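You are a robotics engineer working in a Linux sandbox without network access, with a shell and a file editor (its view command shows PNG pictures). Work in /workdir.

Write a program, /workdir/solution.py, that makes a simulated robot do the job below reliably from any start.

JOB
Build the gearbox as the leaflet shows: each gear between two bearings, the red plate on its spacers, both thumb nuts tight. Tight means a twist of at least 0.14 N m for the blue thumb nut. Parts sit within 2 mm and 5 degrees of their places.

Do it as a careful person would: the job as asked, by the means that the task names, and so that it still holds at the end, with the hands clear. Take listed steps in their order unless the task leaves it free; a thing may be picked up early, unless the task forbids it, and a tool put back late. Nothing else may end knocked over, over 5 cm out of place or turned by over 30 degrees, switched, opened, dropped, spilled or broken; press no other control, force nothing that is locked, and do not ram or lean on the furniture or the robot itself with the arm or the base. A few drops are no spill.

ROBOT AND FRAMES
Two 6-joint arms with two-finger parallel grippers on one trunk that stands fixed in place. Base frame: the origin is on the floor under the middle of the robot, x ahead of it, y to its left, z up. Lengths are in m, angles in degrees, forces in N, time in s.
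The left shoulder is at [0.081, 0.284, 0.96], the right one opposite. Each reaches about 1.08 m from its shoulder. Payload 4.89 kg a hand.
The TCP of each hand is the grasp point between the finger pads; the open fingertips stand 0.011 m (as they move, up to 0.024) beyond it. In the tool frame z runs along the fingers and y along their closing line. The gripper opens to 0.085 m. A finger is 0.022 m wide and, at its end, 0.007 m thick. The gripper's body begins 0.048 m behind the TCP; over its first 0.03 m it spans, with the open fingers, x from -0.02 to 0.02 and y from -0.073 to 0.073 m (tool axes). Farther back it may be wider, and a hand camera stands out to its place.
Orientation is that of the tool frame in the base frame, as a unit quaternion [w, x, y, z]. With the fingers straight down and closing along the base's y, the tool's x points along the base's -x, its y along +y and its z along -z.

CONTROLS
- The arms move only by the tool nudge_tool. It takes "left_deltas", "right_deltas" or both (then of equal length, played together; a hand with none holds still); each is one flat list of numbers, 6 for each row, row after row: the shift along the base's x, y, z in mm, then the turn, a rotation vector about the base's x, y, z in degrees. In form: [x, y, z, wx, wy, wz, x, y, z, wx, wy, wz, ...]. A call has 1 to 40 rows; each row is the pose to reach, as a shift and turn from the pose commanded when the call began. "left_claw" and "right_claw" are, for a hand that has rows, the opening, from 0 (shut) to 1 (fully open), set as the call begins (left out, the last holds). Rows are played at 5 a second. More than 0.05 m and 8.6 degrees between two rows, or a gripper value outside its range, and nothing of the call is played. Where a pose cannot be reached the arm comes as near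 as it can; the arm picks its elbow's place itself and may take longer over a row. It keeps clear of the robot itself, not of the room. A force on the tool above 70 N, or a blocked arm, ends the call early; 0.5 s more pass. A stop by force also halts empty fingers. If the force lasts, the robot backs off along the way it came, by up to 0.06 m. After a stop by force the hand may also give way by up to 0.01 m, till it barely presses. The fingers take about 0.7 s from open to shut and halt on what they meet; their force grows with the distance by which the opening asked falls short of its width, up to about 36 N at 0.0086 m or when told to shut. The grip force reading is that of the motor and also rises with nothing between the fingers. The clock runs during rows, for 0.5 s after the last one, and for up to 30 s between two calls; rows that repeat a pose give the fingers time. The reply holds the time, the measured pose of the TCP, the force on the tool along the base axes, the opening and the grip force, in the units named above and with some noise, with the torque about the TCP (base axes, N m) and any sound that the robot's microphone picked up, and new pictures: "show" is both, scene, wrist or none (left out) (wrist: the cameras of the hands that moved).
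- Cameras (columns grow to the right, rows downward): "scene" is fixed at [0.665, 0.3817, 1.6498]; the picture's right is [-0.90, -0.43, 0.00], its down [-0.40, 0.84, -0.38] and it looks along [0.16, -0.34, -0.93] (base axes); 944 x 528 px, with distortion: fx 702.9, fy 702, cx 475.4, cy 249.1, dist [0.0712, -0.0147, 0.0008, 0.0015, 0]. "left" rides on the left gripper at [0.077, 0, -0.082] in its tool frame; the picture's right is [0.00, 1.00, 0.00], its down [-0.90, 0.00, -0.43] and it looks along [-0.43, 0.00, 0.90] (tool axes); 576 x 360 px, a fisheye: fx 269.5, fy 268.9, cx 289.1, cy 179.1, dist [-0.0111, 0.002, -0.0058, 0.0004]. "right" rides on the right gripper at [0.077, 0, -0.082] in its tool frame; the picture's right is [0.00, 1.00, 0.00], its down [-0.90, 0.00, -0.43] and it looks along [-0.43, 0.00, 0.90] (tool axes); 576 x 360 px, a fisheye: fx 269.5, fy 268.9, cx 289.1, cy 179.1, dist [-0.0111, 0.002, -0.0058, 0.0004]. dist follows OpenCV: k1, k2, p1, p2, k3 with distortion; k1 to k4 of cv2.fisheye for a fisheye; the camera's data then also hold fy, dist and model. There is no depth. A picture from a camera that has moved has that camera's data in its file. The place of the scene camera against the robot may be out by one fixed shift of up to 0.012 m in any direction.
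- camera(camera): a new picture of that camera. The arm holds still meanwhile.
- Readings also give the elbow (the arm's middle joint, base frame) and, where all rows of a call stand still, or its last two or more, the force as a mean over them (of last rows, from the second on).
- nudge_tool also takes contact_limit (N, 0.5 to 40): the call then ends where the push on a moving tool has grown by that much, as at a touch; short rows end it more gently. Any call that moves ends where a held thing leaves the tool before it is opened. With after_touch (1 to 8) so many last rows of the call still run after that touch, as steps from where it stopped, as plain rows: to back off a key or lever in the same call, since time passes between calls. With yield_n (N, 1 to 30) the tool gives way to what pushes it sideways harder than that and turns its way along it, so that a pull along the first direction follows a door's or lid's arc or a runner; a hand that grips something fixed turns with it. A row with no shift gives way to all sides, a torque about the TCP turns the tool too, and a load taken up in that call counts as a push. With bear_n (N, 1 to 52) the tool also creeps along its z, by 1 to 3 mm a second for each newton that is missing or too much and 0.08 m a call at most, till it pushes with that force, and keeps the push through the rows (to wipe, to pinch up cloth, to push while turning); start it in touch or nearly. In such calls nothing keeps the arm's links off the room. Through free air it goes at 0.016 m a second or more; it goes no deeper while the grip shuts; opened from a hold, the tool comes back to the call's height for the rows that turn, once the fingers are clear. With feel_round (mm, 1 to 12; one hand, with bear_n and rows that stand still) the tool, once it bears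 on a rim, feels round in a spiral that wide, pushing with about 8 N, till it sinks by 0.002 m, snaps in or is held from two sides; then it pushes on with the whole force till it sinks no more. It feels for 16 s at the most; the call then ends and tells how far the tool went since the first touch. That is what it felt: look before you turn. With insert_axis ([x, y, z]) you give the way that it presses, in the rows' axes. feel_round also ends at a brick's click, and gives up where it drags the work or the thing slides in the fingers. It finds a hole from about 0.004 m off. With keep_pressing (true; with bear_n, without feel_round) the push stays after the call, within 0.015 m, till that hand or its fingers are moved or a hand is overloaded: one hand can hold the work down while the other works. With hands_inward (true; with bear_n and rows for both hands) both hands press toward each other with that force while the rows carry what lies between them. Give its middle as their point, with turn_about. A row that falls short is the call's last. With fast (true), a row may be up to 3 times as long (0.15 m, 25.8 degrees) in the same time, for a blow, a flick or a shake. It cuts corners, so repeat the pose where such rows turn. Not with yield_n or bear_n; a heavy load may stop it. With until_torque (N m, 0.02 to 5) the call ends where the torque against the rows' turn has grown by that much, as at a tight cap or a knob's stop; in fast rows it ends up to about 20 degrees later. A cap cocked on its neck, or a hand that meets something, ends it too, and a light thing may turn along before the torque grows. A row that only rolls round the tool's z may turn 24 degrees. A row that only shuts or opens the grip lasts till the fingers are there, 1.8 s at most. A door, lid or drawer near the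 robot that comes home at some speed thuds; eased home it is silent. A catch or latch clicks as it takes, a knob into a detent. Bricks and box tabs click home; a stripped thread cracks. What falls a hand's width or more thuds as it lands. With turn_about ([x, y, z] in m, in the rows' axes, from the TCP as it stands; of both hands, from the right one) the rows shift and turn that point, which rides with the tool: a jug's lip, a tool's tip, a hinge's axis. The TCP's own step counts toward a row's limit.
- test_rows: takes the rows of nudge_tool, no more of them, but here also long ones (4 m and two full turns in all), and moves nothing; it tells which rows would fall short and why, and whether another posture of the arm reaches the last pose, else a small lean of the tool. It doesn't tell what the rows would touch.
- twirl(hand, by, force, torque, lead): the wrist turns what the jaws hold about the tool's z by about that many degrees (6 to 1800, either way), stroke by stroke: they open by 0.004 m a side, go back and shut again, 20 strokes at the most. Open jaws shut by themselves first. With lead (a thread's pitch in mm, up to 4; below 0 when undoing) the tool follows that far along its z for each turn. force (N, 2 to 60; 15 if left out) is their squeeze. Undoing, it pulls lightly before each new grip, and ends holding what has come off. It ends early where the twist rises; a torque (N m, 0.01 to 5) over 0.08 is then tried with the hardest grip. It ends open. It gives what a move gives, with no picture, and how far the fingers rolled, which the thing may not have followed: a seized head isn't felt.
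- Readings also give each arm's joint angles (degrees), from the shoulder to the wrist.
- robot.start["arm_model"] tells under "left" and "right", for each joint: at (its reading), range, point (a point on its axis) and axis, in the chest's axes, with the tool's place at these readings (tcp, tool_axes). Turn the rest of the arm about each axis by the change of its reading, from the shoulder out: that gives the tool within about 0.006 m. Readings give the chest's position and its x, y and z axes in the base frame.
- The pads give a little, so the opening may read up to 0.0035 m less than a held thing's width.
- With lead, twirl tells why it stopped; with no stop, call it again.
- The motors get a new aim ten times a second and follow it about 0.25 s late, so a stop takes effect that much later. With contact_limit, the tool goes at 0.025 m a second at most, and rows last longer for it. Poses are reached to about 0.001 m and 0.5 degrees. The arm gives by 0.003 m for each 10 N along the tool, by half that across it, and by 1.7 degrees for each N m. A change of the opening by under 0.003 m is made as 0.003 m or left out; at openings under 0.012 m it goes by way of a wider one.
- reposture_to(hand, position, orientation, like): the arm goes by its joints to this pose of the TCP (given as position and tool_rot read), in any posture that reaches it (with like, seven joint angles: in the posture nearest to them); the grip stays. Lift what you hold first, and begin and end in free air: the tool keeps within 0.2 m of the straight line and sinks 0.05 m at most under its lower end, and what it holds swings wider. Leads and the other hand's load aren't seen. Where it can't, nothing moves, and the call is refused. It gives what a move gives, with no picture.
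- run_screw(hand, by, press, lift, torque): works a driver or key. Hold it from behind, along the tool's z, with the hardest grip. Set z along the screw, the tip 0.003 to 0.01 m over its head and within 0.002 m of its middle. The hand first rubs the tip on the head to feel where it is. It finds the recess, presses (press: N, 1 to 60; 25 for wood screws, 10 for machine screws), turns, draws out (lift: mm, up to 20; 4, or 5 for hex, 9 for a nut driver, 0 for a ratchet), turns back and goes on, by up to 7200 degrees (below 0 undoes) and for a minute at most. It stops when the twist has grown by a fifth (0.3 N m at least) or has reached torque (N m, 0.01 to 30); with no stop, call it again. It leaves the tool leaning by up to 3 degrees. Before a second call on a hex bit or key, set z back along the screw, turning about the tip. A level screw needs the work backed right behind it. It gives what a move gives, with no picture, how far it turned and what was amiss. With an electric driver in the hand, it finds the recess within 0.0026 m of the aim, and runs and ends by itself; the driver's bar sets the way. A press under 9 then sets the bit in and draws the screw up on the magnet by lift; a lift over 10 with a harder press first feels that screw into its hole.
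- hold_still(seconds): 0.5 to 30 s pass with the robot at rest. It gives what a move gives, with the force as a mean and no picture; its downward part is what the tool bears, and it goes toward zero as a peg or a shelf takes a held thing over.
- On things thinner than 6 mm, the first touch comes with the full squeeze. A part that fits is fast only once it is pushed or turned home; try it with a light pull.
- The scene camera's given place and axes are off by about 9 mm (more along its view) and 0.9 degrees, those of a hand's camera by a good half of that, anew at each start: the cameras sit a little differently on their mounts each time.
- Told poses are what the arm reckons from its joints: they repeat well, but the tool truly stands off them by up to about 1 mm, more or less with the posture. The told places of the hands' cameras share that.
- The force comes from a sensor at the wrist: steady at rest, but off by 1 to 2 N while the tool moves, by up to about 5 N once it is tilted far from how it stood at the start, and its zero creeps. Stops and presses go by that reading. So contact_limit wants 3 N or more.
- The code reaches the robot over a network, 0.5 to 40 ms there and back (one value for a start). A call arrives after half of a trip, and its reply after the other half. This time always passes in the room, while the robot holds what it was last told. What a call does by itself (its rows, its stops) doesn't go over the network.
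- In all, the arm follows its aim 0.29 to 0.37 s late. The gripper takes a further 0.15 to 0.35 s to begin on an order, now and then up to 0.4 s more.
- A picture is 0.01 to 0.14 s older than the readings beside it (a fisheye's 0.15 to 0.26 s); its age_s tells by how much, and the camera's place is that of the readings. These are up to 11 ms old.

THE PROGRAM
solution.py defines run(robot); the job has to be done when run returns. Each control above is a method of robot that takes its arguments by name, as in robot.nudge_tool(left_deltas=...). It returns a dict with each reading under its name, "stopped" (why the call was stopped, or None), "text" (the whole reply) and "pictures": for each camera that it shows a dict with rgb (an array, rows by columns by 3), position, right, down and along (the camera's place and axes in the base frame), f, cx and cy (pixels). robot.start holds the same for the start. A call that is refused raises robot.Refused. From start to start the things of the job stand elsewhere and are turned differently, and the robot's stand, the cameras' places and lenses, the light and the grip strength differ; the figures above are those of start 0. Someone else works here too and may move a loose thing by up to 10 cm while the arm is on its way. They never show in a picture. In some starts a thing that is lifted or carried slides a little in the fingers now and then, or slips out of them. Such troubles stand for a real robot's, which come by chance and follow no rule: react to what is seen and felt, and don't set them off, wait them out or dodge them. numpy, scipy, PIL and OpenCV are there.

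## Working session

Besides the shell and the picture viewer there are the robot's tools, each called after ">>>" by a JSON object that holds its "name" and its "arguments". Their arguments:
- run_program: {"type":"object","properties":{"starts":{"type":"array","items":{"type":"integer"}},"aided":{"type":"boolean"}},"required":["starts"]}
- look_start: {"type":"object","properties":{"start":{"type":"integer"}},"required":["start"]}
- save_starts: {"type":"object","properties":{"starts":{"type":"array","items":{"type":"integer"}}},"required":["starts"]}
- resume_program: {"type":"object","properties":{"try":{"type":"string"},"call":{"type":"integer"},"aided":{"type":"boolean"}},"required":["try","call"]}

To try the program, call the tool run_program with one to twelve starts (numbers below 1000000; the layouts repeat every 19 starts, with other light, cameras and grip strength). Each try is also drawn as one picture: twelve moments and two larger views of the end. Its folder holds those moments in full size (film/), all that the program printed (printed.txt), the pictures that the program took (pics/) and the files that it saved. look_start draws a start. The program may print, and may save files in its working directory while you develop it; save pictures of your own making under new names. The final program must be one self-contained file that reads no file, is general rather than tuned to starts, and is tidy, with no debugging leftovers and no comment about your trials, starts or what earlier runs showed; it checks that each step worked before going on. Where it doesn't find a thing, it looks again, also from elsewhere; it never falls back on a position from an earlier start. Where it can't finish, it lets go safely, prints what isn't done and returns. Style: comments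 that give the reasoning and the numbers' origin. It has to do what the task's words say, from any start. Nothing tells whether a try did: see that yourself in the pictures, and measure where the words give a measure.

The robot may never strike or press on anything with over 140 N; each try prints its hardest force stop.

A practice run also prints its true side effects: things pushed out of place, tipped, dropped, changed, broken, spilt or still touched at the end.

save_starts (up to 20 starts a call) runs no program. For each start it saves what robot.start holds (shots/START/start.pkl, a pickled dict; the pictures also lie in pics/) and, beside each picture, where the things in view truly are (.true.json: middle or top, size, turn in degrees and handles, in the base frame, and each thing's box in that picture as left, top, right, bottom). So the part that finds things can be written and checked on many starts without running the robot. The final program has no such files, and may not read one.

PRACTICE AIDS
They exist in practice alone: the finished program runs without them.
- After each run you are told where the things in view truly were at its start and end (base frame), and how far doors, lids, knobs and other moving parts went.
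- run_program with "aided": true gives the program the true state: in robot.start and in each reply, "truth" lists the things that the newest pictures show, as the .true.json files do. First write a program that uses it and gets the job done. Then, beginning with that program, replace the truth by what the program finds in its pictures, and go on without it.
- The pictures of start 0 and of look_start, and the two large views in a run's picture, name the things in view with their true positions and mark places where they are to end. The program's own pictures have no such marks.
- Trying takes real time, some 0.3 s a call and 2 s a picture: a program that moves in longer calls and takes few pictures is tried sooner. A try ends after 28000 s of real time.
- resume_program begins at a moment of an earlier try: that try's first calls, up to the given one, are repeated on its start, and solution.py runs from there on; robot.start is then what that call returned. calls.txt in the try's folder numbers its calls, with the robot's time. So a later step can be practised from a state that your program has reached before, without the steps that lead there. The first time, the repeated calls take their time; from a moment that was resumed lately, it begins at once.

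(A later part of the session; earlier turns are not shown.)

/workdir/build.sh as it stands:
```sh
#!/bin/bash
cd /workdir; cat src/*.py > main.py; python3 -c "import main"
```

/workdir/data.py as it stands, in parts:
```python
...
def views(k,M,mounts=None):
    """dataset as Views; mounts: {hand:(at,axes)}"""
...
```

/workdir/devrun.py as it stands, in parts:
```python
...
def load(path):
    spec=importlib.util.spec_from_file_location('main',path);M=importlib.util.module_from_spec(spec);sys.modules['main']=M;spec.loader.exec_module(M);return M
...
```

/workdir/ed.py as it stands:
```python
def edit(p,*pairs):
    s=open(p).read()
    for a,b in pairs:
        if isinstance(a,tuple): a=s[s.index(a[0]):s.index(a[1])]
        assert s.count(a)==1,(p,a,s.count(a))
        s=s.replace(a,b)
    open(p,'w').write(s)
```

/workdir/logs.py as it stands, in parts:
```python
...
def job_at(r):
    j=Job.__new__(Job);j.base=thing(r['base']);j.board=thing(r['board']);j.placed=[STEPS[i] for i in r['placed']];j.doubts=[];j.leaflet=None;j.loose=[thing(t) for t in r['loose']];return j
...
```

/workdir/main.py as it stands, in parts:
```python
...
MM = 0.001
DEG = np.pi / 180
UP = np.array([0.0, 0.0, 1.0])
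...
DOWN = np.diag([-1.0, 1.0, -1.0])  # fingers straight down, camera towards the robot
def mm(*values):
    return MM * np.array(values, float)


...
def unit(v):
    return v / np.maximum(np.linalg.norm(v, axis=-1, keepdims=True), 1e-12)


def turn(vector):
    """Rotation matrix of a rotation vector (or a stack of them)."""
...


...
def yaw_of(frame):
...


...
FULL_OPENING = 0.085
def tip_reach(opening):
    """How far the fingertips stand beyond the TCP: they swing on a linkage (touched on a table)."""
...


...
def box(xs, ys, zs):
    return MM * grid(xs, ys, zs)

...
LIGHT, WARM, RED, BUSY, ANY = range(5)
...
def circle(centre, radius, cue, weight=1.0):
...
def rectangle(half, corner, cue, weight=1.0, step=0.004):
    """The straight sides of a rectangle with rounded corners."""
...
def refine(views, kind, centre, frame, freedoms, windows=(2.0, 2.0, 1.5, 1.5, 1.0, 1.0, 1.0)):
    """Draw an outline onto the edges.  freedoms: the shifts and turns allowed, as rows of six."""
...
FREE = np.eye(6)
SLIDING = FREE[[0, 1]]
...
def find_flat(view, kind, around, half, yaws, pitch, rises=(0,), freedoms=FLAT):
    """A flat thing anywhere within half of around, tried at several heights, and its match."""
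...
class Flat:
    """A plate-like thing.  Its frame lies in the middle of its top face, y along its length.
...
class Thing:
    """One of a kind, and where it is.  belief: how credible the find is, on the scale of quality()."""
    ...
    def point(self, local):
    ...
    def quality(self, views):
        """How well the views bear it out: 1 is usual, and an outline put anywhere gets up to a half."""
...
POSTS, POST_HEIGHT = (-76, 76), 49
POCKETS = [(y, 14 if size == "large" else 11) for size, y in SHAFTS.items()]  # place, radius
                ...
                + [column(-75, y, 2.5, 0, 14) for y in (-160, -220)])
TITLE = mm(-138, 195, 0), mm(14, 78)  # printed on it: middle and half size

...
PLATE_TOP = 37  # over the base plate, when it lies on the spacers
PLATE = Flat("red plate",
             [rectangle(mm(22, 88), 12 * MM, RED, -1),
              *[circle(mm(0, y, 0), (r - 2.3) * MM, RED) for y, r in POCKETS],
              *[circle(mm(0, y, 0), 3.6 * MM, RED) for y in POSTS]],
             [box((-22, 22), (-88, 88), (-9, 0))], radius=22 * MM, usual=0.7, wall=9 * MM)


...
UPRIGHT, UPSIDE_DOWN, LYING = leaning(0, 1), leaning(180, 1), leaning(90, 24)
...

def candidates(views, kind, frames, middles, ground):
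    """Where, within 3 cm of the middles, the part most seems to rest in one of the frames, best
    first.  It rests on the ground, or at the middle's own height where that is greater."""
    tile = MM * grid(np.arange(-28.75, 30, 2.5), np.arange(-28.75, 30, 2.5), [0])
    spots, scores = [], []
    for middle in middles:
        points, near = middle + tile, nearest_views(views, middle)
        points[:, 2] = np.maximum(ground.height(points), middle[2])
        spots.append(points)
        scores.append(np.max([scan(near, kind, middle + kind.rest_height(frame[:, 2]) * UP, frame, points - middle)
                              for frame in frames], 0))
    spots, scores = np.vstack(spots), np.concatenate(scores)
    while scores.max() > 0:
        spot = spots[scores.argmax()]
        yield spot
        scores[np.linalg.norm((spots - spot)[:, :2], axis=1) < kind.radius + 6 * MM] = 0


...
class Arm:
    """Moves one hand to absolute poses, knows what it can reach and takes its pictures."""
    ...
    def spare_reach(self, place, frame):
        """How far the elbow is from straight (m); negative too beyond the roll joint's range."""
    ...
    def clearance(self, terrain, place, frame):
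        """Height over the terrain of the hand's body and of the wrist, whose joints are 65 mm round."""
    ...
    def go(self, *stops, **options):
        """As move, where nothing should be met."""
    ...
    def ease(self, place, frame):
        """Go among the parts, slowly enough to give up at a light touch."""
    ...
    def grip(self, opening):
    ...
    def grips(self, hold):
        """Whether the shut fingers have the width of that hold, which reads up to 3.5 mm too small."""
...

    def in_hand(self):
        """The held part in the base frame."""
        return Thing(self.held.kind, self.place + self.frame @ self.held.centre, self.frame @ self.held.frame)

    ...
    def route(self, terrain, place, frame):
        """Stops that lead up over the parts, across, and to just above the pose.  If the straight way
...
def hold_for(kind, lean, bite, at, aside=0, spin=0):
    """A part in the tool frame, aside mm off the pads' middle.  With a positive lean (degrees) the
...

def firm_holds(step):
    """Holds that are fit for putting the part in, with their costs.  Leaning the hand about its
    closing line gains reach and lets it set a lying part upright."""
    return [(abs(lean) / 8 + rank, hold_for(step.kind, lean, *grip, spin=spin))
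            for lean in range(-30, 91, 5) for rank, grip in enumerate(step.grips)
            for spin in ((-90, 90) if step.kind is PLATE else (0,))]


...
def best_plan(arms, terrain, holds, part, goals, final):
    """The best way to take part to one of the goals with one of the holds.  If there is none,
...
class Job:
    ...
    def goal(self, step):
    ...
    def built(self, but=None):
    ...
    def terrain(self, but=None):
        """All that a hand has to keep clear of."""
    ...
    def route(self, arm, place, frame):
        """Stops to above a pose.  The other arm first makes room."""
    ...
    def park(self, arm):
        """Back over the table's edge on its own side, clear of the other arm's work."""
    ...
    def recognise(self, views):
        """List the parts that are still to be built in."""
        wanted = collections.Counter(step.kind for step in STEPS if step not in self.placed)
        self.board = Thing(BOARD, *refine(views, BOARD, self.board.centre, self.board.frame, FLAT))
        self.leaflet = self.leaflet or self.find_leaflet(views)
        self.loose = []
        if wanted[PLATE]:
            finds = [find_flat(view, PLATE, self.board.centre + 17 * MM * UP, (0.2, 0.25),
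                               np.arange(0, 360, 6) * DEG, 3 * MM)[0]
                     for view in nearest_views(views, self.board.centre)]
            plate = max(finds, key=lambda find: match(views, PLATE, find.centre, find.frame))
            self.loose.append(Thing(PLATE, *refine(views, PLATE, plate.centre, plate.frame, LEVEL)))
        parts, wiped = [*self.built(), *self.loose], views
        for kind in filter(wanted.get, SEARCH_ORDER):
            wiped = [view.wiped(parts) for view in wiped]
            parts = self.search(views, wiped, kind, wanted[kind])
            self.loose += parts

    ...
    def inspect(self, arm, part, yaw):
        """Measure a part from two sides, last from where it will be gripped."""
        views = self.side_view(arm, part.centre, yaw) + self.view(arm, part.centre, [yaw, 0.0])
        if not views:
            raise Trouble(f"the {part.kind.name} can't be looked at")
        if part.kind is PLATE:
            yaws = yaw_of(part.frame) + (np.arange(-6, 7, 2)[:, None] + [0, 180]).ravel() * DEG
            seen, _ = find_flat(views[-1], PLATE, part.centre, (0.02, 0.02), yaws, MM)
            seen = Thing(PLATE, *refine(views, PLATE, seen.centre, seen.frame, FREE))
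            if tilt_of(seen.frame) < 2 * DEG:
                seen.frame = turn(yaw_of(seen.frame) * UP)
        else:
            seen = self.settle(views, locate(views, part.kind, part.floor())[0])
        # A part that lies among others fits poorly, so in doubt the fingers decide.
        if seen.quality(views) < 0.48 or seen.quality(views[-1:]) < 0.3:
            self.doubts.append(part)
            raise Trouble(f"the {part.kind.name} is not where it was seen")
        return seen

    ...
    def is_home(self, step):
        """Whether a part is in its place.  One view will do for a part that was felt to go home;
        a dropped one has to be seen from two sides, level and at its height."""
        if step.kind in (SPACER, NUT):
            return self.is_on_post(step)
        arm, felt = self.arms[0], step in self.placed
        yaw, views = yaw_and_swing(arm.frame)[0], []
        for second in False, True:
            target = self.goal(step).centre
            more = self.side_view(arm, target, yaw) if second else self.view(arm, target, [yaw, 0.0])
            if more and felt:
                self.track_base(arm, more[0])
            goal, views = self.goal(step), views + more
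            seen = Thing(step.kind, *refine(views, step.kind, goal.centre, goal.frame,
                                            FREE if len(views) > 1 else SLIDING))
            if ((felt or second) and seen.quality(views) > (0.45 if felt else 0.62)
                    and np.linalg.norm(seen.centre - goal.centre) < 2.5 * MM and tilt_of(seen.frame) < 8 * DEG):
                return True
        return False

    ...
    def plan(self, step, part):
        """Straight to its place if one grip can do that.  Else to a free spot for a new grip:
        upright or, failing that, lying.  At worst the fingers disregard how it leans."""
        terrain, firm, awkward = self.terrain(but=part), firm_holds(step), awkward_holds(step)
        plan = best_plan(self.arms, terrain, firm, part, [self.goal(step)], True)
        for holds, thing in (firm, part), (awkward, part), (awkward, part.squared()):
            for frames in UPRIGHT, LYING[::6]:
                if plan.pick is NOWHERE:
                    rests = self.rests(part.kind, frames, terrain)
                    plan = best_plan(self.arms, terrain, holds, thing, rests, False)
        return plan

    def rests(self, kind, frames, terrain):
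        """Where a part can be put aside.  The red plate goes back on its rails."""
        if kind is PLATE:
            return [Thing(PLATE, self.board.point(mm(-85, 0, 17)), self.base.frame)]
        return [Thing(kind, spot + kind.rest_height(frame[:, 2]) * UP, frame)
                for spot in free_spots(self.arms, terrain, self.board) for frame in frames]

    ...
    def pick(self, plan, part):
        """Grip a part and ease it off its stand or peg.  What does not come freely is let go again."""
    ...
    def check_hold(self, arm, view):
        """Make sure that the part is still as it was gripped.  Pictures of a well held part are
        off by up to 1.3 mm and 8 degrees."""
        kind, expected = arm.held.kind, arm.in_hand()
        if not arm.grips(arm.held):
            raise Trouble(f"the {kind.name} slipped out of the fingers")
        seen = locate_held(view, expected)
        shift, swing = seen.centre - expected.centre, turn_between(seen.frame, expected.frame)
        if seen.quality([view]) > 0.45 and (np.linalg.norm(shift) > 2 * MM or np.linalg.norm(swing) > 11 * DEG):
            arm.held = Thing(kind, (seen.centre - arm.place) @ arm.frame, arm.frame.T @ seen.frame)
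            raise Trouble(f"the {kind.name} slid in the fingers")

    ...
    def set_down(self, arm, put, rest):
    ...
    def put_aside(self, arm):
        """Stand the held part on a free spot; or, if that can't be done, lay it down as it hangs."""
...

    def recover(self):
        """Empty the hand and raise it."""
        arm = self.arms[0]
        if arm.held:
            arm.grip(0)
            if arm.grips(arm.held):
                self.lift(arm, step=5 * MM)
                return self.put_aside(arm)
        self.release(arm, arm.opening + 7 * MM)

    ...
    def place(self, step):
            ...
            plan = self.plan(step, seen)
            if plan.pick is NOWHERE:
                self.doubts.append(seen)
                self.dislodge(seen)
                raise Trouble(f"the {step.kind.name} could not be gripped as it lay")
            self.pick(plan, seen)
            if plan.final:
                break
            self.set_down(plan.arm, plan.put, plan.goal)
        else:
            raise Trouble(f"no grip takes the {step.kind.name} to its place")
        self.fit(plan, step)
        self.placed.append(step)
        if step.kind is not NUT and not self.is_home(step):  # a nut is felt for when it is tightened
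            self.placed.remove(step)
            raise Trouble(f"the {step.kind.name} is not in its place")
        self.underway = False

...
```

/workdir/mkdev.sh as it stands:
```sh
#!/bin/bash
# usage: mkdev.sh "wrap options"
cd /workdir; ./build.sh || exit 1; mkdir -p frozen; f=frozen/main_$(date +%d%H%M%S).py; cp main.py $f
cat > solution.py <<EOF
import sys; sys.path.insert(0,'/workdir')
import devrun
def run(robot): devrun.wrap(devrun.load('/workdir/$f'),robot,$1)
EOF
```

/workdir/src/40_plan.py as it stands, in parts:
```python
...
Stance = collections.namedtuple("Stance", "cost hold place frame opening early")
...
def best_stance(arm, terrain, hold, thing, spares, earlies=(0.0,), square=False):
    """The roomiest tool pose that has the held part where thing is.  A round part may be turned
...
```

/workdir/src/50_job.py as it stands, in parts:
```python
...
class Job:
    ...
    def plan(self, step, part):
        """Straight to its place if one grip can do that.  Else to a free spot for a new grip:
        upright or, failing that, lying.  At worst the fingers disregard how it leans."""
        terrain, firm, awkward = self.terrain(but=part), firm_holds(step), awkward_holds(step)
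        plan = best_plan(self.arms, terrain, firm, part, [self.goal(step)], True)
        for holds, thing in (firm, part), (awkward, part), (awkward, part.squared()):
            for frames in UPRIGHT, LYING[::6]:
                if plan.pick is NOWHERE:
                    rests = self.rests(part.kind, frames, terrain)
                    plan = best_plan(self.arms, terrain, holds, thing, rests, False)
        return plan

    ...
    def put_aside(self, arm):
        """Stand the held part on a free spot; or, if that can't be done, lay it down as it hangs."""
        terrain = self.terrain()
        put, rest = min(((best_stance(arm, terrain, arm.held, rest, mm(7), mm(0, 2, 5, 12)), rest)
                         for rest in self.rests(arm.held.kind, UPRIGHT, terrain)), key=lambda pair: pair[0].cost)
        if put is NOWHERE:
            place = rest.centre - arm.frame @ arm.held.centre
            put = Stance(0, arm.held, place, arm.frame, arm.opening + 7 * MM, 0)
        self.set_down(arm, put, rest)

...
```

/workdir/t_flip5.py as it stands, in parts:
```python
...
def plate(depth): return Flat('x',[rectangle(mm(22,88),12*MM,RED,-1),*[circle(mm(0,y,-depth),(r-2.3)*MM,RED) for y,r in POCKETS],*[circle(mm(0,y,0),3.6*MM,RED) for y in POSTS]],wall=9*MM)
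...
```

```bash
cd /workdir; cp -r src src_v3a; cat > /tmp/e1.py <<'EOF'
import sys; sys.path.insert(0,'/workdir')
from ed import edit
edit('src/20_kit.py',
('''PLATE = Flat("red plate",
             [rectangle(mm(22, 88), 12 * MM, RED, -1),
              *[circle(mm(0, y, 0), (r - 2.3) * MM, RED) for y, r in POCKETS],
              *[circle(mm(0, y, 0), 3.6 * MM, RED) for y in POSTS]],
             [box((-22, 22), (-88, 88), (-9, 0))], radius=22 * MM, usual=0.7, wall=9 * MM)
''','''# Upside down, the red plate shows its three large holes at the bottom of 7 mm deep pockets.
PLATE, UPTURNED_PLATE = (
    Flat("red plate",
         [rectangle(mm(22, 88), 12 * MM, RED, -1),
          *[circle(mm(0, y, -depth), (r - 2.3) * MM, RED) for y, r in POCKETS],
          *[circle(mm(0, y, 0), 3.6 * MM, RED) for y in POSTS]],
         [box((-22, 22), (-88, 88), (-9, 0))], radius=22 * MM, usual=0.7, wall=9 * MM) for depth in (0, 7))
'''),
('''def candidates(views''','''def measure(views, guess, freedoms):
    """A part that is within a millimetre or two of guess; the red plate either way up."""
    kinds = (PLATE, UPTURNED_PLATE) if guess.kind is PLATE else (guess.kind,)
    return max((Thing(kind, *refine(views, kind, guess.centre, guess.frame, freedoms)) for kind in kinds),
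               key=lambda part: part.quality(views))


def candidates(views'''))
edit('src/40_plan.py',
('''def firm_holds(step):''','''# To turn the red plate over, the hands lean towards the same end of it and grip it 50 mm apart,
# which leaves 11 mm between their fingers.  These are the holds of the first hand.
PASSING_HOLDS = [Thing(PLATE, hold.centre + 25 * MM * unit(np.array([1, 0, 1])), hold.frame)
                 for hold in (hold_for(PLATE, 45, 5, -4.5, spin=spin) for spin in (-90, 90))]


def firm_holds(step):'''))
edit('src/50_job.py',
('''            finds = [find_flat(view, PLATE, self.board.centre + 17 * MM * UP, (0.2, 0.25),
                               np.arange(0, 360, 6) * DEG, 3 * MM)[0]
''','''            finds = [find_flat(view, PLATE, self.board.centre, (0.2, 0.25), np.arange(0, 360, 6) * DEG,
                               3 * MM, rises=mm(17, 34, 50))[0]  # on its rails, or fallen on the gearbox
'''),
('''            seen, _ = find_flat(views[-1], PLATE, part.centre, (0.02, 0.02), yaws, MM)
            seen = Thing(PLATE, *refine(views, PLATE, seen.centre, seen.frame, FREE))
''','''            seen = measure(views, find_flat(views[-1], PLATE, part.centre, (0.02, 0.02), yaws, MM)[0], FREE)
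'''),
('''        # A part that lies among others fits poorly, so in doubt the fingers decide.
        if seen.quality(views) < 0.48 or seen.quality(views[-1:]) < 0.3:
''','''        built_in = any(np.linalg.norm(seen.centre - other.centre) < 4 * MM for other in self.built())
        # A part that lies among others fits poorly, so in doubt the fingers decide.
        if built_in or seen.quality(views) < 0.48 or seen.quality(views[-1:]) < 0.3:
'''),
('''            seen = Thing(step.kind, *refine(views, step.kind, goal.centre, goal.frame,
                                            FREE if len(views) > 1 else SLIDING))
            if ((felt or second) and seen.quality(views) > (0.45 if felt else 0.62)
''','''            seen = measure(views, goal, FREE if len(views) > 1 else SLIDING)
            if ((felt or second) and seen.kind is step.kind and seen.quality(views) > (0.45 if felt else 0.62)
'''),
('''        plan = best_plan(self.arms, terrain, firm, part, [self.goal(step)], True)
''','''        if part.kind is UPTURNED_PLATE:
            holds = [(0, hold) for hold in PASSING_HOLDS]
            plan = best_plan(self.arms, terrain, holds, part, self.rests(PLATE, UPRIGHT, terrain), False)
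        else:
            plan = best_plan(self.arms, terrain, firm, part, [self.goal(step)], True)
'''),
('''    def recover(self):''','''    def turn_over(self):
        """Pass the red plate to the other hand, which grips it from its other face and lays it down.
        It stands on edge over its rails, between level hands that point 45 degrees inward."""
        giver, taker = self.arms

        def meeting(arm, ahead, back=0.0):
            frame = turn(-arm.side * 45 * DEG * UP) @ turn([0, np.pi / 2, 0]) @ turn(arm.side * np.pi / 2 * UP)
            spot = self.board.point(mm(-85, 0, 200)) + mm(ahead, 0, 0)
            return spot - (tip_reach(2 * PLATE.radius) - 5 * MM + back) * frame[:, 2], frame

        giver.go(*giver.route(self.terrain(), *meeting(giver, -25)))
        try:
            taker.go(*taker.route(self.terrain(), *meeting(taker, 25, 0.06)), opening=FULL_OPENING)
            taker.ease(*meeting(taker, 25))
            taker.grip(0)
            if taker.grips(giver.held):
                plate, giver.held = giver.in_hand(), None
                taker.hold(Thing(PLATE, plate.point(mm(0, 0, -9)), plate.frame @ DOWN))
                self.arms.reverse()
        finally:
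            empty = self.arms[1]
            empty.grip(FULL_OPENING)
            empty.go((empty.place - 0.06 * empty.frame[:, 2], empty.frame))
            self.park(empty)
        self.put_aside(self.arms[0])

    def recover(self):'''),
('''            arm.held = Thing(kind, (seen.centre - arm.place) @ arm.frame, arm.frame.T @ seen.frame)
''','''            arm.hold(seen)
'''),
('''            self.set_down(plan.arm, plan.put, plan.goal)
''','''            if plan.pick.hold in PASSING_HOLDS:
                self.turn_over()
            else:
                self.set_down(plan.arm, plan.put, plan.goal)
'''))
edit('src/30_arm.py',
('''    def in_hand(self):''','''    def hold(self, part):
        """Note that this part, given in the base frame, is in the fingers."""
        self.held = Thing(part.kind, (part.centre - self.place) @ self.frame, self.frame.T @ part.frame)

    def in_hand(self):'''))
EOF
python3 /tmp/e1.py && ./build.sh && export OMP_NUM_THREADS=1 OPENBLAS_NUM_THREADS=1 && python3 - <<'EOF'
from main import *
np.set_printoptions(suppress=True,precision=3)
for s in 1,-1:
    print(turn(-s * 45 * DEG * UP) @ turn([0, np.pi / 2, 0]) @ turn(s * np.pi / 2 * UP))
for h in PASSING_HOLDS: print(h.centre,h.frame)
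EOF
sed -n 100,135p runs/042_start57/events.txt | cut -c1-160; tail -n +73 search_b.txt
```

```text
[[ 0.707  0.     0.707]
 [ 0.707  0.    -0.707]
 [-0.     1.     0.   ]]
[[ 0.707 -0.     0.707]
 [-0.707  0.     0.707]
 [-0.    -1.     0.   ]]
[0.021 0.    0.031] [[-0.     0.707  0.707]
 [ 1.     0.     0.   ]
 [-0.     0.707 -0.707]]
[0.021 0.    0.031] [[-0.    -0.707  0.707]
 [-1.     0.     0.   ]
 [-0.    -0.707 -0.707]]
276 760 pick left grip 21 lean 0 cost 3.2 True gap 0.0133
277 763  held [-0.3  0.  -0.3] 1.8 q 0.63/0.57 err [ 0.4 -0.6  0.1] tilt 0
277 763  base [ 0.77 -0.25] [875.58  49.51] yaw -0.17 
281 778  feel -0.6 lat [0.3 0.2] [-0.8, -0.1, 3.2] NO TOUCH
288 789 home spacer 76 14 True err [-0.2 -0.5  0.6] tilt 0
289 791  base [ 0.16 -0.14] [875.74  49.37] yaw 0.28 
291 798 inspect left red plate [755.5  49.6 765.3] tilt 0.0 moved [-0.3  0.2  1. ] err [ 0.5 -0.4  5.3] tilt 0
295 807 pick left grip 21 lean 0 cost 0.4 True gap 0.0441
296 809 LETGO red plate [856.  49. 833.]
297 810 PRINT trouble: let go on purpose
302 820 home red plate 0 37 False err [ 0.7 -0.6 16.6] tilt 0
316 853 survey rp [803  47 760] 0; tn [959  10 756] 0; tn [960  90 755] 0
318 867  base [0.01 0.28] [875.75  49.65] yaw 0.47 
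320 874 inspect left red plate [803.6  49.5 759.3] tilt 4.7 moved [ 0.7  2.3 -0.9] err [0.6 0.5 2.3] tilt 169
324 883 pick left grip 20 lean 0 cost 3.7 True gap 0.0447
325 885  held [ 0.4 -0.   0.3] -1.3 q 0.87/0.82 err [ 0.2 -0.2  2.7] tilt 174
327 892  feel 4.1 lat [-0.4  0.1] [-0.7, -0.5, 1.6] 
329 900  feel 4.0 lat [ 0.1 -0.4] [-1.4, -0.5, 0.3] 
331 907  feel 4.2 lat [-0.2  0.7] [-0.8, -0.5, 0.2] 
333 914  feel 4.5 lat [-0.5 -0.3] [-0.3, -0.9, 0.4] 
335 922  feel 3.5 lat [0.7 0. ] [0.0, -0.6, -0.1] 
337 930  feel 3.6 lat [-0.3 -0.5] [-0.6, -0.8, 0.6] 
339 935  feel 18.3 lat [-0.  0.] [-0.9, -0.6, 0.0] 
341 939  feel 17.0 lat [-0.  -0.3] [-0.8, -0.9, 0.9] 
343 946  feel 3.5 lat [0.6 0.1] [0.2, 0.1, 0.5] 
345 951  feel 17.5 lat [-0.1  0.3] [-0.8, 0.4, 0.1] 
347 956  feel 17.2 lat [0.3 0.6] [0.5, 0.1, 0.9] 
347 956 PRINT trouble: the red plate did not go in
353 976  feel -0.9 lat [-0.4  0.4] [-0.7, 0.6, 0.7] NO TOUCH
357 983 home red plate 0 37 False err [ 0.7 -1.3 16.6] tilt 0
370 1013 survey rp [754  50 764] 0; tn [959  10 757] 0; tn [958  90 757] 0
372 1026  base [-0.12  0.62] [875.63  50.27] yaw 0.96 
374 1033 inspect left red plate [753.6  50.7 764. ] tilt 6.6 moved [-0.8  0.9  0.1] err [-0.4  0.7  4. ] tilt 180
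378 1042 pick left grip 20 lean 0 cost 0.8 True gap 0.0447
379 1044 LETGO red plate [855.  51. 833.]
380 1045 PRINT trouble: let go on purpose
027_start5_184   lb  [ -9 -68  14]    tilt 111 true 0.42/0.46 false 0.32/0.35 listed 24s
027_start6_139   lg  [174  22   0]    tilt 154 true 0.76/0.00 false 0.33/0.00 listed 4s
027_start7_105   mg  [ 37 120   8]    tilt   0 true 1.11/0.00 false 0.58/0.00 listed 6s
027_start7_242   s   [  8 -71  14]    tilt   0 true 0.55/0.57 false 0.52/0.33 listed 20s
027_start7_351   s   [ -1 -76  42]    tilt   3 true 0.54/0.00 false 0.76/0.31 LOST 17s
027_start7_351   s   [  3 -67  14]    tilt   0 true 0.00/0.64 false 0.76/0.31 listed 17s
027_start8_096   lb  [  -2 -199   -4] tilt 180 true 1.06/0.00 false 0.27/0.00 listed 3s
027_start8_151   sb  [-17  35   7]    tilt  18 true 1.06/0.00 false 0.47/0.00 listed 3s
027_start8_205   mg  [ 36 134   7]    tilt  34 true 1.16/0.00 false 0.34/0.00 listed 6s
027_start8_232   mg  [213 123  -1]    tilt  35 true 1.13/0.00 false 0.51/0.00 listed 7s
027_start8_258   mg  [212 114  -1]    tilt  34 true 1.23/0.00 false 0.79/0.00 listed 6s
027_start8_326   sg  [16 99  8]       tilt   0 true 1.02/0.00 false 0.39/0.00 listed 2s
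```

```bash
cd /workdir; kill -- -$(cat /tmp/bash_jobs.1000/807864f19022/pid); python3 - <<'EOF'
from ed import edit
edit('src/50_job.py',("rests = self.rests(part.kind, frames, terrain)","rests = self.rests(step.kind, frames, terrain)"))
EOF
./mkdev.sh "resume=('042_start59',290),until=12,tmax=5000"; cat solution.py
```

```text
import sys; sys.path.insert(0,'/workdir')
import devrun
def run(robot): devrun.wrap(devrun.load('/workdir/frozen/main_26092315.py'),robot,resume=('042_start59',290),until=12,tmax=5000)
```

>>> {"name": "resume_program", "arguments": {"try": "042_start59", "call": 290, "aided": true}}

```text
start 59: the program ran to its end; ended at 1066 s after 105 calls; force stops 0; side effects: gearbox top is still touched; picture: runs/043_start59/film.png
truly, at the start (base frame, m): small sealed bearing middle [0.82, 0.259, 0.752], turned 2.0 degrees; small sealed bearing middle [0.84, 0.21, 0.752], turned -90.0 degrees; small gear middle [0.925, 0.275, 0.767], turned -90.0 degrees; small sealed bearing middle [0.781, 0.27, 0.752], turned 22.0 degrees; small sealed bearing middle [0.765, 0.21, 0.752], turned -90.0 degrees; medium gear middle [0.931, 0.192, 0.764], turned 156.0 degrees; large sealed bearing middle [0.832, -0.122, 0.752], turned -157.0 degrees; large sealed bearing middle [0.84, -0.175, 0.752], turned -90.0 degrees; large gear middle [0.925, -0.12, 0.767], turned -90.0 degrees; gearbox top plate middle [0.755, 0.05, 0.76], turned -90.0 degrees; spacer sleeve middle [1.002, -0.014, 0.754], turned -11.0 degrees; spacer sleeve middle [0.883, -0.182, 0.762], turned 43.0 degrees; blue thumb nut middle [0.958, 0.09, 0.755], turned -90.0 degrees; blue thumb nut middle [0.958, 0.01, 0.755], turned -90.0 degrees
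truly, at the end (base frame, m): small sealed bearing middle [0.876, 0.096, 0.76], turned -61.0 degrees; small sealed bearing middle [0.876, 0.096, 0.786], turned -169.0 degrees; small gear middle [0.876, 0.096, 0.773], turned -180.0 degrees; small sealed bearing middle [0.875, 0.063, 0.786], turned -167.0 degrees; medium gear middle [0.875, 0.063, 0.773], turned 126.0 degrees; large sealed bearing middle [0.876, 0.017, 0.786], turned -20.0 degrees; large gear middle [0.876, 0.017, 0.773], turned -22.0 degrees; gearbox top plate middle [0.753, 0.056, 0.905], turned 1.0 degrees; spacer sleeve middle [0.875, 0.125, 0.77], turned -62.0 degrees; spacer sleeve middle [0.875, -0.026, 0.77], turned 117.0 degrees; blue thumb nut middle [0.958, 0.09, 0.755], turned -90.0 degrees; blue thumb nut middle [0.958, 0.01, 0.755], turned -90.0 degrees; gearbox kit board middle [0.84, 0.05, 0.751], turned -90.0 degrees; gearbox base plate middle [0.875, 0.05, 0.777], turned -90.0 degrees; gearbox leaflet middle [1.164, -0.022, 0.873], turned -96.0 degrees
[69] trouble: the right arm was stopped: stopped in row 6 (right hand): the arm was blocked (forearm on something outside); the commanded pose is now the measured one
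[72] trouble: the right arm was stopped: stopped in row 5 (right hand): the arm was blocked (forearm on something outside); the commanded pose is now the measured one
[75] trouble: the right arm was stopped: stopped in row 5 (right hand): the arm was blocked (forearm on something outside); the commanded pose is now the measured one
[78] trouble: the right arm was stopped: stopped in row 5 (right hand): the arm was blocked (forearm on something outside); the commanded pose is now the measured one
[81] trouble: the right arm was stopped: stopped in row 5 (right hand): the arm was blocked (forearm on something outside); the commanded pose is now the measured one
[84] trouble: the right arm was stopped: stopped in row 5 (right hand): the arm was blocked (forearm on something outside); the commanded pose is now the measured one
[87] trouble: the right arm was stopped: stopped in row 5 (right hand): the arm was blocked (forearm on something outside); the commanded pose is now the measured one
[90] trouble: the right arm was stopped: stopped in row 5 (right hand): the arm was blocked (forearm on something outside); the commanded pose is now the measured one
[93] trouble: the right arm was stopped: stopped in row 5 (right hand): the arm was blocked (forearm on something outside); the commanded pose is now the measured one
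[96] trouble: the right arm was stopped: stopped in row 5 (right hand): the arm was blocked (forearm on something outside); the commanded pose is now the measured one
[99] trouble: the right arm was stopped: stopped in row 5 (right hand): the arm was blocked (forearm on something outside); the commanded pose is now the measured one
[102] trouble: the right arm was stopped: stopped in row 5 (right hand): the arm was blocked (forearm on something outside); the commanded pose is now the measured one
[102] giving up: it failed too often
[105] the hand could not be taken clear: the right arm was stopped: stopped in row 5 (right hand): the arm was blocked (forearm on something outside); the commanded pose is now the measured one
[105] not done: place red plate, place thumb nut, place thumb nut, tighten thumb nut, tighten thumb nut
real 298 s, sim 1066 s
```

```bash
cd /workdir; head -30 runs/043_start59/events.txt | cut -c1-220; sed -n 40,72p runs/043_start59/calls.txt | cut -c1-200
```

```text
13 831 survey rp [805  49 758] 0; tn [959  10 756] 0; tn [959  90 756] 0
15 848  base [0.01 0.35] [875.66  49.81] yaw 0.21 
17 855 inspect left red plate [805.7  48.3 760.1] tilt 12.2 moved [ 0.3 -0.2  1.8] err [ 1.7 -0.7  3.1] tilt 169
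21 866 pick left grip 34 lean 0 cost 3.1 False gap 0.0448
24 883  feel 2.8 lat [-0.2  0.6] [-0.3, 0.3, 0.5] 
27 888  base [-0.09 -0.11] [875.57  49.69] yaw 0.07 
29 895 inspect left red plate [754.4  50.7 764.1] tilt 0.0 moved [-0.6  0.2 -0.7] err [ 0.4 -0.3  4.1] tilt 180
33 903 pick left grip 34 lean 0 cost 0.4 False gap 0.044
37 921  feel -0.5 lat [-0.7  0.5] [-0.2, 0.2, -1.4] NO TOUCH
40 925  base [-0.1  -0.27] [875.47  49.42] yaw 0.08 
42 932 inspect left red plate [754.3  50.4 764.2] tilt 0.0 moved [-0.6 -0.1 -0.6] err [ 0.3 -0.6  4.2] tilt 180
46 941 pick left grip 35 lean 0 cost 0.4 False gap 0.044
50 959  feel -0.6 lat [-0.  -0.1] [0.2, 0.4, -1.6] NO TOUCH
53 964  base [-0.05  0.27] [875.41  49.69] yaw 0.09 
55 971 inspect left red plate [755.   50.  764.6] tilt 0.0 moved [ 0.1 -0.5 -0.2] err [ 0.  -1.   4.6] tilt 180
60 987 pick left grip 34 lean 45 cost 0.5 False gap 0.044
69 1020   call right ['the right forearm leant on something, up to 64 N', 'hardest press of base, trunk or arm so far: 41 N', 'stopped in row 6 (right hand): the arm was blocked (forearm on something outside); the comman
69 1020 PRINT trouble: the right arm was stopped: stopped in row 6 (right hand): the arm was blocked (forearm on something outside); the commanded pose is now the measured one
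70 1022   call right ['the right forearm leant on something, up to 11 N', 'hardest press of base, trunk or arm so far: 41 N'] [0.7674 0.0436 0.9063] 
71 1022   call right ['the right forearm leant on something, up to 10 N', 'hardest press of base, trunk or arm so far: 41 N'] [0.7674 0.0436 0.9063] 
72 1024   call right ['the right forearm leant on something, up to 82 N', 'hardest press of base, trunk or arm so far: 55 N', 'stopped in row 5 (right hand): the arm was blocked (forearm on something outside); the comman
72 1024 PRINT trouble: the right arm was stopped: stopped in row 5 (right hand): the arm was blocked (forearm on something outside); the commanded pose is now the measured one
73 1025   call right ['the right forearm leant on something, up to 13 N', 'hardest press of base, trunk or arm so far: 55 N'] [0.7686 0.0424 0.906 ] 
74 1026   call right ['the right forearm leant on something, up to 11 N', 'hardest press of base, trunk or arm so far: 55 N'] [0.7686 0.0424 0.906 ] 
75 1028   call right ['the right forearm leant on something, up to 67 N', 'hardest press of base, trunk or arm so far: 55 N', 'stopped in row 5 (right hand): the arm was blocked (forearm on something outside); the comman
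75 1028 PRINT trouble: the right arm was stopped: stopped in row 5 (right hand): the arm was blocked (forearm on something outside); the commanded pose is now the measured one
76 1029   call right ['the right forearm leant on something, up to 14 N', 'hardest press of base, trunk or arm so far: 55 N'] [0.7682 0.0428 0.9061] 
77 1030   call right ['the right forearm leant on something, up to 12 N', 'hardest press of base, trunk or arm so far: 55 N'] [0.7682 0.0428 0.9061] 
78 1032   call right ['the right forearm leant on something, up to 85 N', 'hardest press of base, trunk or arm so far: 57 N', 'stopped in row 5 (right hand): the arm was blocked (forearm on something outside); the comman
78 1032 PRINT trouble: the right arm was stopped: stopped in row 5 (right hand): the arm was blocked (forearm on something outside); the commanded pose is now the measured one
40 138.1 s nudge_tool
41 140.1 s nudge_tool
42 148.8 s nudge_tool
43 156.6 s nudge_tool
44 157.4 s nudge_tool
45 158.8 s nudge_tool
46 159.9 s nudge_tool
47 163.0 s nudge_tool
48 167.3 s nudge_tool
49 170.8 s nudge_tool
50 172.6 s nudge_tool
51 176.4 s nudge_tool
52 177.6 s nudge_tool
53 179.0 s nudge_tool
54 181.1 s nudge_tool
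55 182.9 s nudge_tool
56 184.6 s nudge_tool
57 186.0 s nudge_tool
58 186.8 s nudge_tool
59 189.9 s nudge_tool
60 191.3 s nudge_tool
61 194.8 s nudge_tool
62 199.8 s nudge_tool
63 201.8 s nudge_tool
64 203.7 s nudge_tool
65 205.9 s nudge_tool
66 207.8 s nudge_tool
67 209.8 s nudge_tool
68 212.2 s nudge_tool
69 215.4 s nudge_tool
70 217.4 s nudge_tool
71 219.3 s nudge_tool
72 221.5 s nudge_tool
```

View /workdir/runs/043_start59/film.png

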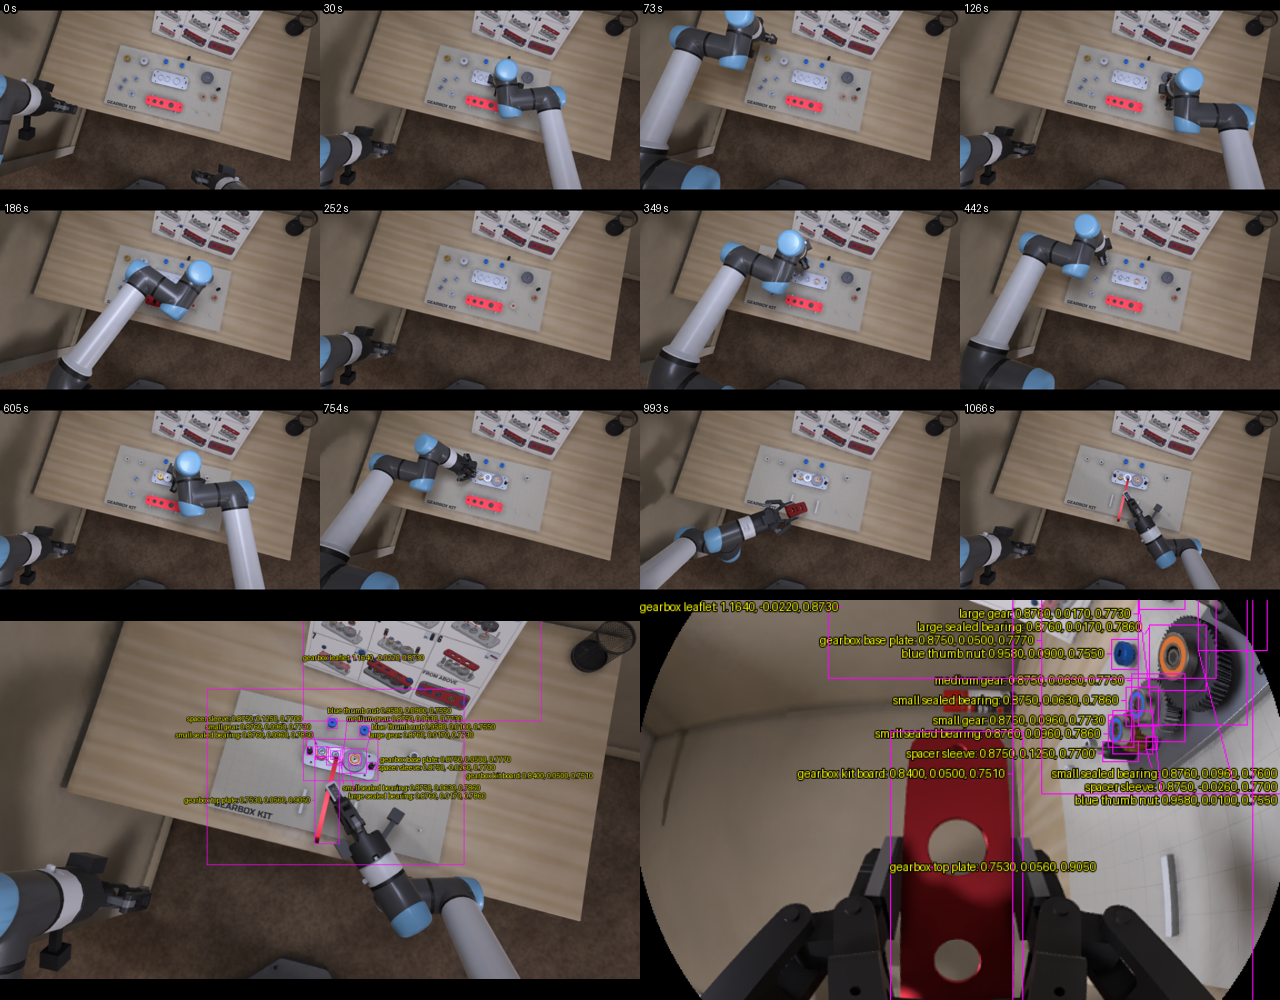

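```bash
cd /workdir; export OMP_NUM_THREADS=1 OPENBLAS_NUM_THREADS=1; cat > /tmp/e2.py <<'EOF'
import sys; sys.path.insert(0,'/workdir')
from ed import edit
edit('src/40_plan.py',
("hold_for(PLATE, 45, 5, -4.5, spin=spin)","hold_for(PLATE, 45, 2, -4.5, spin=spin)"),
("which leaves 11 mm between their fingers","which leaves 14 mm between their fingers"))
edit('src/50_job.py',
("(tip_reach(2 * PLATE.radius) - 5 * MM + back)","(tip_reach(2 * PLATE.radius) - 2 * MM + back)"),
('''            place = rest.centre - arm.frame @ arm.held.centre
            put = Stance(0, arm.held, place, arm.frame, arm.opening + 7 * MM, 0)
''','''            frame = arm.frame if arm.frame[2, 2] < -0.25 else DOWN  # a level hand's wrist would hit the table
            put = Stance(0, arm.held, rest.centre - frame @ arm.held.centre, frame, arm.opening + 7 * MM, 0)
'''))
EOF
python3 /tmp/e2.py; ./build.sh; cat > t_pass.py <<'EOF'
from logs import *
np.set_printoptions(suppress=True,linewidth=220,precision=2)
class R: pass
seen=set()
for n,a,r,t in pickle.load(open('plates.pkl','rb')):
    k=int(n.split('start')[1])%19
    if k in seen: continue
    seen.add(k);rb=R();rb.start=pickle.load(open(f'shots/{k}/start.pkl','rb'))
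    j=job_at(r);j.arms=[Arm(rb,'right'),Arm(rb,'left')];j.loose=[p for p in j.loose if p.kind is not PLATE]
    T=j.terrain();rest=j.rests(PLATE,UPRIGHT,T)[0];out=[]
    for arm in j.arms:
        for h in PASSING_HOLDS:
            h2=Thing(PLATE,h.centre-50*MM*unit(np.array([1,0,1])),h.frame)
            out.append((best_stance(arm,T,h,rest,mm(12,6,3)).cost,best_stance(arm,T,h2,rest,mm(7),mm(0,2,5,12)).cost))
        frame = turn(-arm.side * 45 * DEG * UP) @ turn([0, np.pi / 2, 0]) @ turn(arm.side * np.pi / 2 * UP)
        for back in 0.02,.08:
            p=j.board.point(mm(-85,0,200))-back*frame[:,2]
            out.append((arm.spare_reach(p,frame),arm.clearance(T,p,frame)))
    print(k,np.round(j.board.centre,2),'%.0f'%(yaw_of(j.board.frame)/DEG),np.array(out).ravel())
EOF
python3 t_pass.py
```

```text
0 [0.84 0.05 0.75] -0 [0.27 0.29  inf  inf 0.24 0.04 0.3  0.04  inf 0.14 0.24 0.26 0.28 0.04 0.33 0.04]
11 [0.84 0.05 0.75] -0 [0.27 0.29  inf  inf 0.24 0.04 0.3  0.04 0.83 0.14 0.24 0.26 0.28 0.04 0.34 0.04]
12 [ 0.79 -0.    0.75] -0 [0.26 0.28 0.82 0.12 0.31 0.04 0.36 0.04 0.82 0.12 0.26 0.27 0.31 0.04 0.36 0.04]
13 [0.79 0.1  0.75] -0 [0.29 0.3   inf  inf 0.25 0.04 0.31 0.04 0.13 0.14 0.23 0.24 0.34 0.04 0.4  0.04]
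14 [0.84 0.05 0.75] -0 [0.27 0.29  inf  inf 0.24 0.04 0.3  0.04 0.83 0.14 0.24 0.26 0.28 0.04 0.34 0.04]
15 [0.79 0.1  0.75] -0 [0.29 0.31  inf  inf 0.25 0.04 0.31 0.04 0.13 0.14 0.23 0.24 0.35 0.04 0.4  0.04]
16 [0.79 0.   0.75] 0 [0.26 0.27 0.82 0.12 0.31 0.04 0.36 0.04 0.82 0.12 0.26 0.28 0.31 0.04 0.36 0.04]
17 [ 0.79 -0.1   0.75] 0 [0.23 0.24 0.13 0.14 0.34 0.04 0.4  0.04  inf  inf 0.29 0.3  0.25 0.04 0.31 0.04]
8 [0.79 0.05 0.75] -0 [0.28 0.29  inf  inf 0.28 0.04 0.34 0.04 0.13 0.13 0.24 0.26 0.33 0.04 0.38 0.04]
9 [ 0.79 -0.05  0.75] -0 [0.24 0.26 0.12 0.13 0.33 0.04 0.38 0.04  inf 0.82 0.28 0.29 0.28 0.04 0.34 0.04]
2 [0.84 0.05 0.75] -0 [0.27 0.29  inf  inf 0.24 0.04 0.3  0.04 0.83 0.14 0.24 0.26 0.28 0.04 0.34 0.04]
3 [0.79 0.   0.75] 0 [0.26 0.28 0.82 0.12 0.31 0.04 0.36 0.04 0.82 0.12 0.26 0.27 0.31 0.04 0.36 0.04]
4 [ 0.79 -0.    0.75] -0 [0.26 0.28 0.82 0.12 0.31 0.04 0.36 0.04 0.82 0.12 0.26 0.27 0.31 0.04 0.36 0.04]
5 [ 0.79 -0.05  0.75] 0 [0.24 0.26 0.12 0.13 0.33 0.04 0.38 0.04  inf 0.82 0.28 0.29 0.28 0.04 0.34 0.04]
6 [ 0.79 -0.1   0.75] 0 [0.23 0.25 0.13 0.14 0.34 0.04 0.4  0.04  inf  inf 0.29 0.3  0.25 0.04 0.31 0.04]
7 [ 0.79 -0.    0.75] -0 [0.26 0.28  inf 0.12 0.31 0.04 0.36 0.04 0.82 0.13 0.26 0.27 0.31 0.04 0.36 0.04]
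1 [0.79 0.   0.75] 0 [0.26 0.27 0.82 0.12 0.31 0.04 0.36 0.04 0.82 0.12 0.26 0.28 0.31 0.04 0.36 0.04]
10 [ 0.79 -0.    0.75] -0 [0.26 0.28  inf 0.12 0.31 0.04 0.36 0.04 0.82 0.13 0.26 0.27 0.31 0.04 0.36 0.04]
18 [0.79 0.05 0.75] -0 [0.28 0.29  inf 0.82 0.28 0.04 0.34 0.04 0.12 0.13 0.24 0.26 0.33 0.04 0.38 0.04]
```

```bash
cd /workdir; python3 - <<'EOF'
from ed import edit
edit('src/50_job.py',
('''        """Where a part can be put aside.  The red plate goes back on its rails."""
        if kind is PLATE:
            return [Thing(PLATE, self.board.point(mm(-85, 0, 17)), self.base.frame)]
''','''        """Where a part can be put aside.  The red plate goes back on its rails, either way round."""
        if kind is PLATE:
            return [Thing(PLATE, self.board.point(RAILS), self.board.frame @ turn(yaw * UP)) for yaw in (0, np.pi)]
'''),
("spot = self.board.point(mm(-85, 0, 200)) + mm(ahead, 0, 0)","spot = self.board.point(RAILS) + mm(ahead, 0, 185)  # high enough for the wrists, which hang below"))
edit('src/20_kit.py',
('''TITLE = mm(''','''RAILS = mm(-85, 0, 17)  # where the red plate's frame lies on them
TITLE = mm('''))
EOF
./mkdev.sh "resume=('042_start59',290),until=12,tmax=5000"; awk 'length>115' main.py
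```

```text
(no output)
```

>>> {"name": "resume_program", "arguments": {"try": "042_start59", "call": 290, "aided": true}}

```text
start 59: the program ran to its end; ended at 1013 s after 63 calls; force stops 0; side effects: none; picture: runs/044_start59/film.png
truly, at the start (base frame, m): small sealed bearing middle [0.82, 0.259, 0.752], turned 2.0 degrees; small sealed bearing middle [0.84, 0.21, 0.752], turned -90.0 degrees; small gear middle [0.925, 0.275, 0.767], turned -90.0 degrees; small sealed bearing middle [0.781, 0.27, 0.752], turned 22.0 degrees; small sealed bearing middle [0.765, 0.21, 0.752], turned -90.0 degrees; medium gear middle [0.931, 0.192, 0.764], turned 156.0 degrees; large sealed bearing middle [0.832, -0.122, 0.752], turned -157.0 degrees; large sealed bearing middle [0.84, -0.175, 0.752], turned -90.0 degrees; large gear middle [0.925, -0.12, 0.767], turned -90.0 degrees; gearbox top plate middle [0.755, 0.05, 0.76], turned -90.0 degrees; spacer sleeve middle [1.002, -0.014, 0.754], turned -11.0 degrees; spacer sleeve middle [0.883, -0.182, 0.762], turned 43.0 degrees; blue thumb nut middle [0.958, 0.09, 0.755], turned -90.0 degrees; blue thumb nut middle [0.958, 0.01, 0.755], turned -90.0 degrees
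truly, at the end (base frame, m): small sealed bearing middle [0.876, 0.096, 0.786], turned -169.0 degrees; small gear middle [0.876, 0.096, 0.773], turned -180.0 degrees; small sealed bearing middle [0.875, 0.063, 0.786], turned -167.0 degrees; medium gear middle [0.875, 0.063, 0.773], turned 126.0 degrees; large sealed bearing middle [0.875, 0.017, 0.786], turned -20.0 degrees; large gear middle [0.876, 0.017, 0.773], turned -22.0 degrees; gearbox top plate middle [0.875, 0.05, 0.789], turned -90.0 degrees; spacer sleeve middle [0.875, 0.125, 0.77], turned -62.0 degrees; blue thumb nut middle [0.958, 0.09, 0.755], turned -90.0 degrees; blue thumb nut middle [0.958, 0.01, 0.755], turned -90.0 degrees; gearbox base plate middle [0.875, 0.05, 0.777], turned -90.0 degrees; gearbox kit board middle [0.84, 0.05, 0.751], turned -90.0 degrees; gearbox leaflet middle [1.164, -0.022, 0.873], turned -96.0 degrees
real 191 s, sim 1013 s
```

```bash
cd /workdir; cat runs/044_start59/events.txt | cut -c1-220; ./mkdev.sh "resume=('042_start59',385),until=12,tmax=5000"
```

```text
13 831 survey rp [806  49 758] 0; tn [959  10 756] 0; tn [960  90 756] 0
15 848  base [ 0.09 -0.13] [875.74  49.33] yaw 0.25 
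17 856 inspect left red plate [805.7  48.1 759.9] tilt 11.9 moved [ 0.  -0.5  2.2] err [ 1.7 -0.9  2.9] tilt 169
21 867 pick left grip 34 lean 0 cost 3.1 False gap 0.0448
24 883  feel 3.3 lat [-0.1 -0. ] [0.1, -0.4, -0.1] 
27 888  base [-0.24  0.07] [875.5  49.4] yaw 0.16 
29 895 inspect left red plate [754.5  51.2 763.8] tilt 0.0 moved [-0.3  0.7 -1. ] err [ 0.5 -0.8  3.8] tilt 180
34 911 pick left grip 34 lean 45 cost 0.5 False gap 0.044
46 968  feel 1.8 lat [-0.5  0.2] [1.0, 1.1, 2.9] 
50 979  base [-0.21  0.26] [875.29  49.66] yaw 0.10 
52 986 inspect left red plate [753.9  51.4 764.5] tilt 0.0 moved [-0.9  0.9 -0.3] err [-0.1 -0.6  4.5] tilt 0
56 994 pick left grip 35 lean 0 cost 0.5 True gap 0.044
58 1001  held [0.3 0.  0.2] 0.1 q 1.06/1.03 err [ 0.7 -0.3  4.8] tilt 0
60 1010  feel 0.7 lat [-0.2  0.2] [0.2, -0.1, 0.1] 
63 1013  base [-0.13 -0.09] [875.16  49.56] yaw -0.12 
63 1013 home red plate 0 37 True err [ 0.2 -0.4  3.8] tilt 0
```

>>> {"name": "resume_program", "arguments": {"try": "042_start59", "call": 385, "aided": true}}

```text
start 59: the program ran to its end; ended at 1239 s after 53 calls; force stops 0; side effects: none; picture: runs/045_start59/film.png
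truly, at the start (base frame, m): small sealed bearing middle [0.82, 0.259, 0.752], turned 2.0 degrees; small sealed bearing middle [0.84, 0.21, 0.752], turned -90.0 degrees; small gear middle [0.925, 0.275, 0.767], turned -90.0 degrees; small sealed bearing middle [0.781, 0.27, 0.752], turned 22.0 degrees; small sealed bearing middle [0.765, 0.21, 0.752], turned -90.0 degrees; medium gear middle [0.931, 0.192, 0.764], turned 156.0 degrees; large sealed bearing middle [0.832, -0.122, 0.752], turned -157.0 degrees; large sealed bearing middle [0.84, -0.175, 0.752], turned -90.0 degrees; large gear middle [0.925, -0.12, 0.767], turned -90.0 degrees; gearbox top plate middle [0.755, 0.05, 0.76], turned -90.0 degrees; spacer sleeve middle [1.002, -0.014, 0.754], turned -11.0 degrees; spacer sleeve middle [0.883, -0.182, 0.762], turned 43.0 degrees; blue thumb nut middle [0.958, 0.09, 0.755], turned -90.0 degrees; blue thumb nut middle [0.958, 0.01, 0.755], turned -90.0 degrees
truly, at the end (base frame, m): small sealed bearing middle [0.875, 0.096, 0.786], turned -168.0 degrees; small gear middle [0.874, 0.096, 0.773], turned -179.0 degrees; small sealed bearing middle [0.874, 0.063, 0.786], turned -166.0 degrees; medium gear middle [0.874, 0.063, 0.773], turned 126.0 degrees; large sealed bearing middle [0.875, 0.017, 0.786], turned -20.0 degrees; large gear middle [0.875, 0.018, 0.773], turned -22.0 degrees; gearbox top plate middle [0.875, 0.05, 0.789], turned -89.0 degrees; spacer sleeve middle [0.874, 0.125, 0.77], turned -61.0 degrees; blue thumb nut middle [0.958, 0.09, 0.755], turned -90.0 degrees; blue thumb nut middle [0.958, 0.01, 0.755], turned -90.0 degrees; gearbox base plate middle [0.875, 0.05, 0.777], turned -90.0 degrees; gearbox kit board middle [0.84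, 0.05, 0.751], turned -90.0 degrees; gearbox leaflet middle [1.164, -0.022, 0.873], turned -96.0 degrees
real 170 s, sim 1239 s
```

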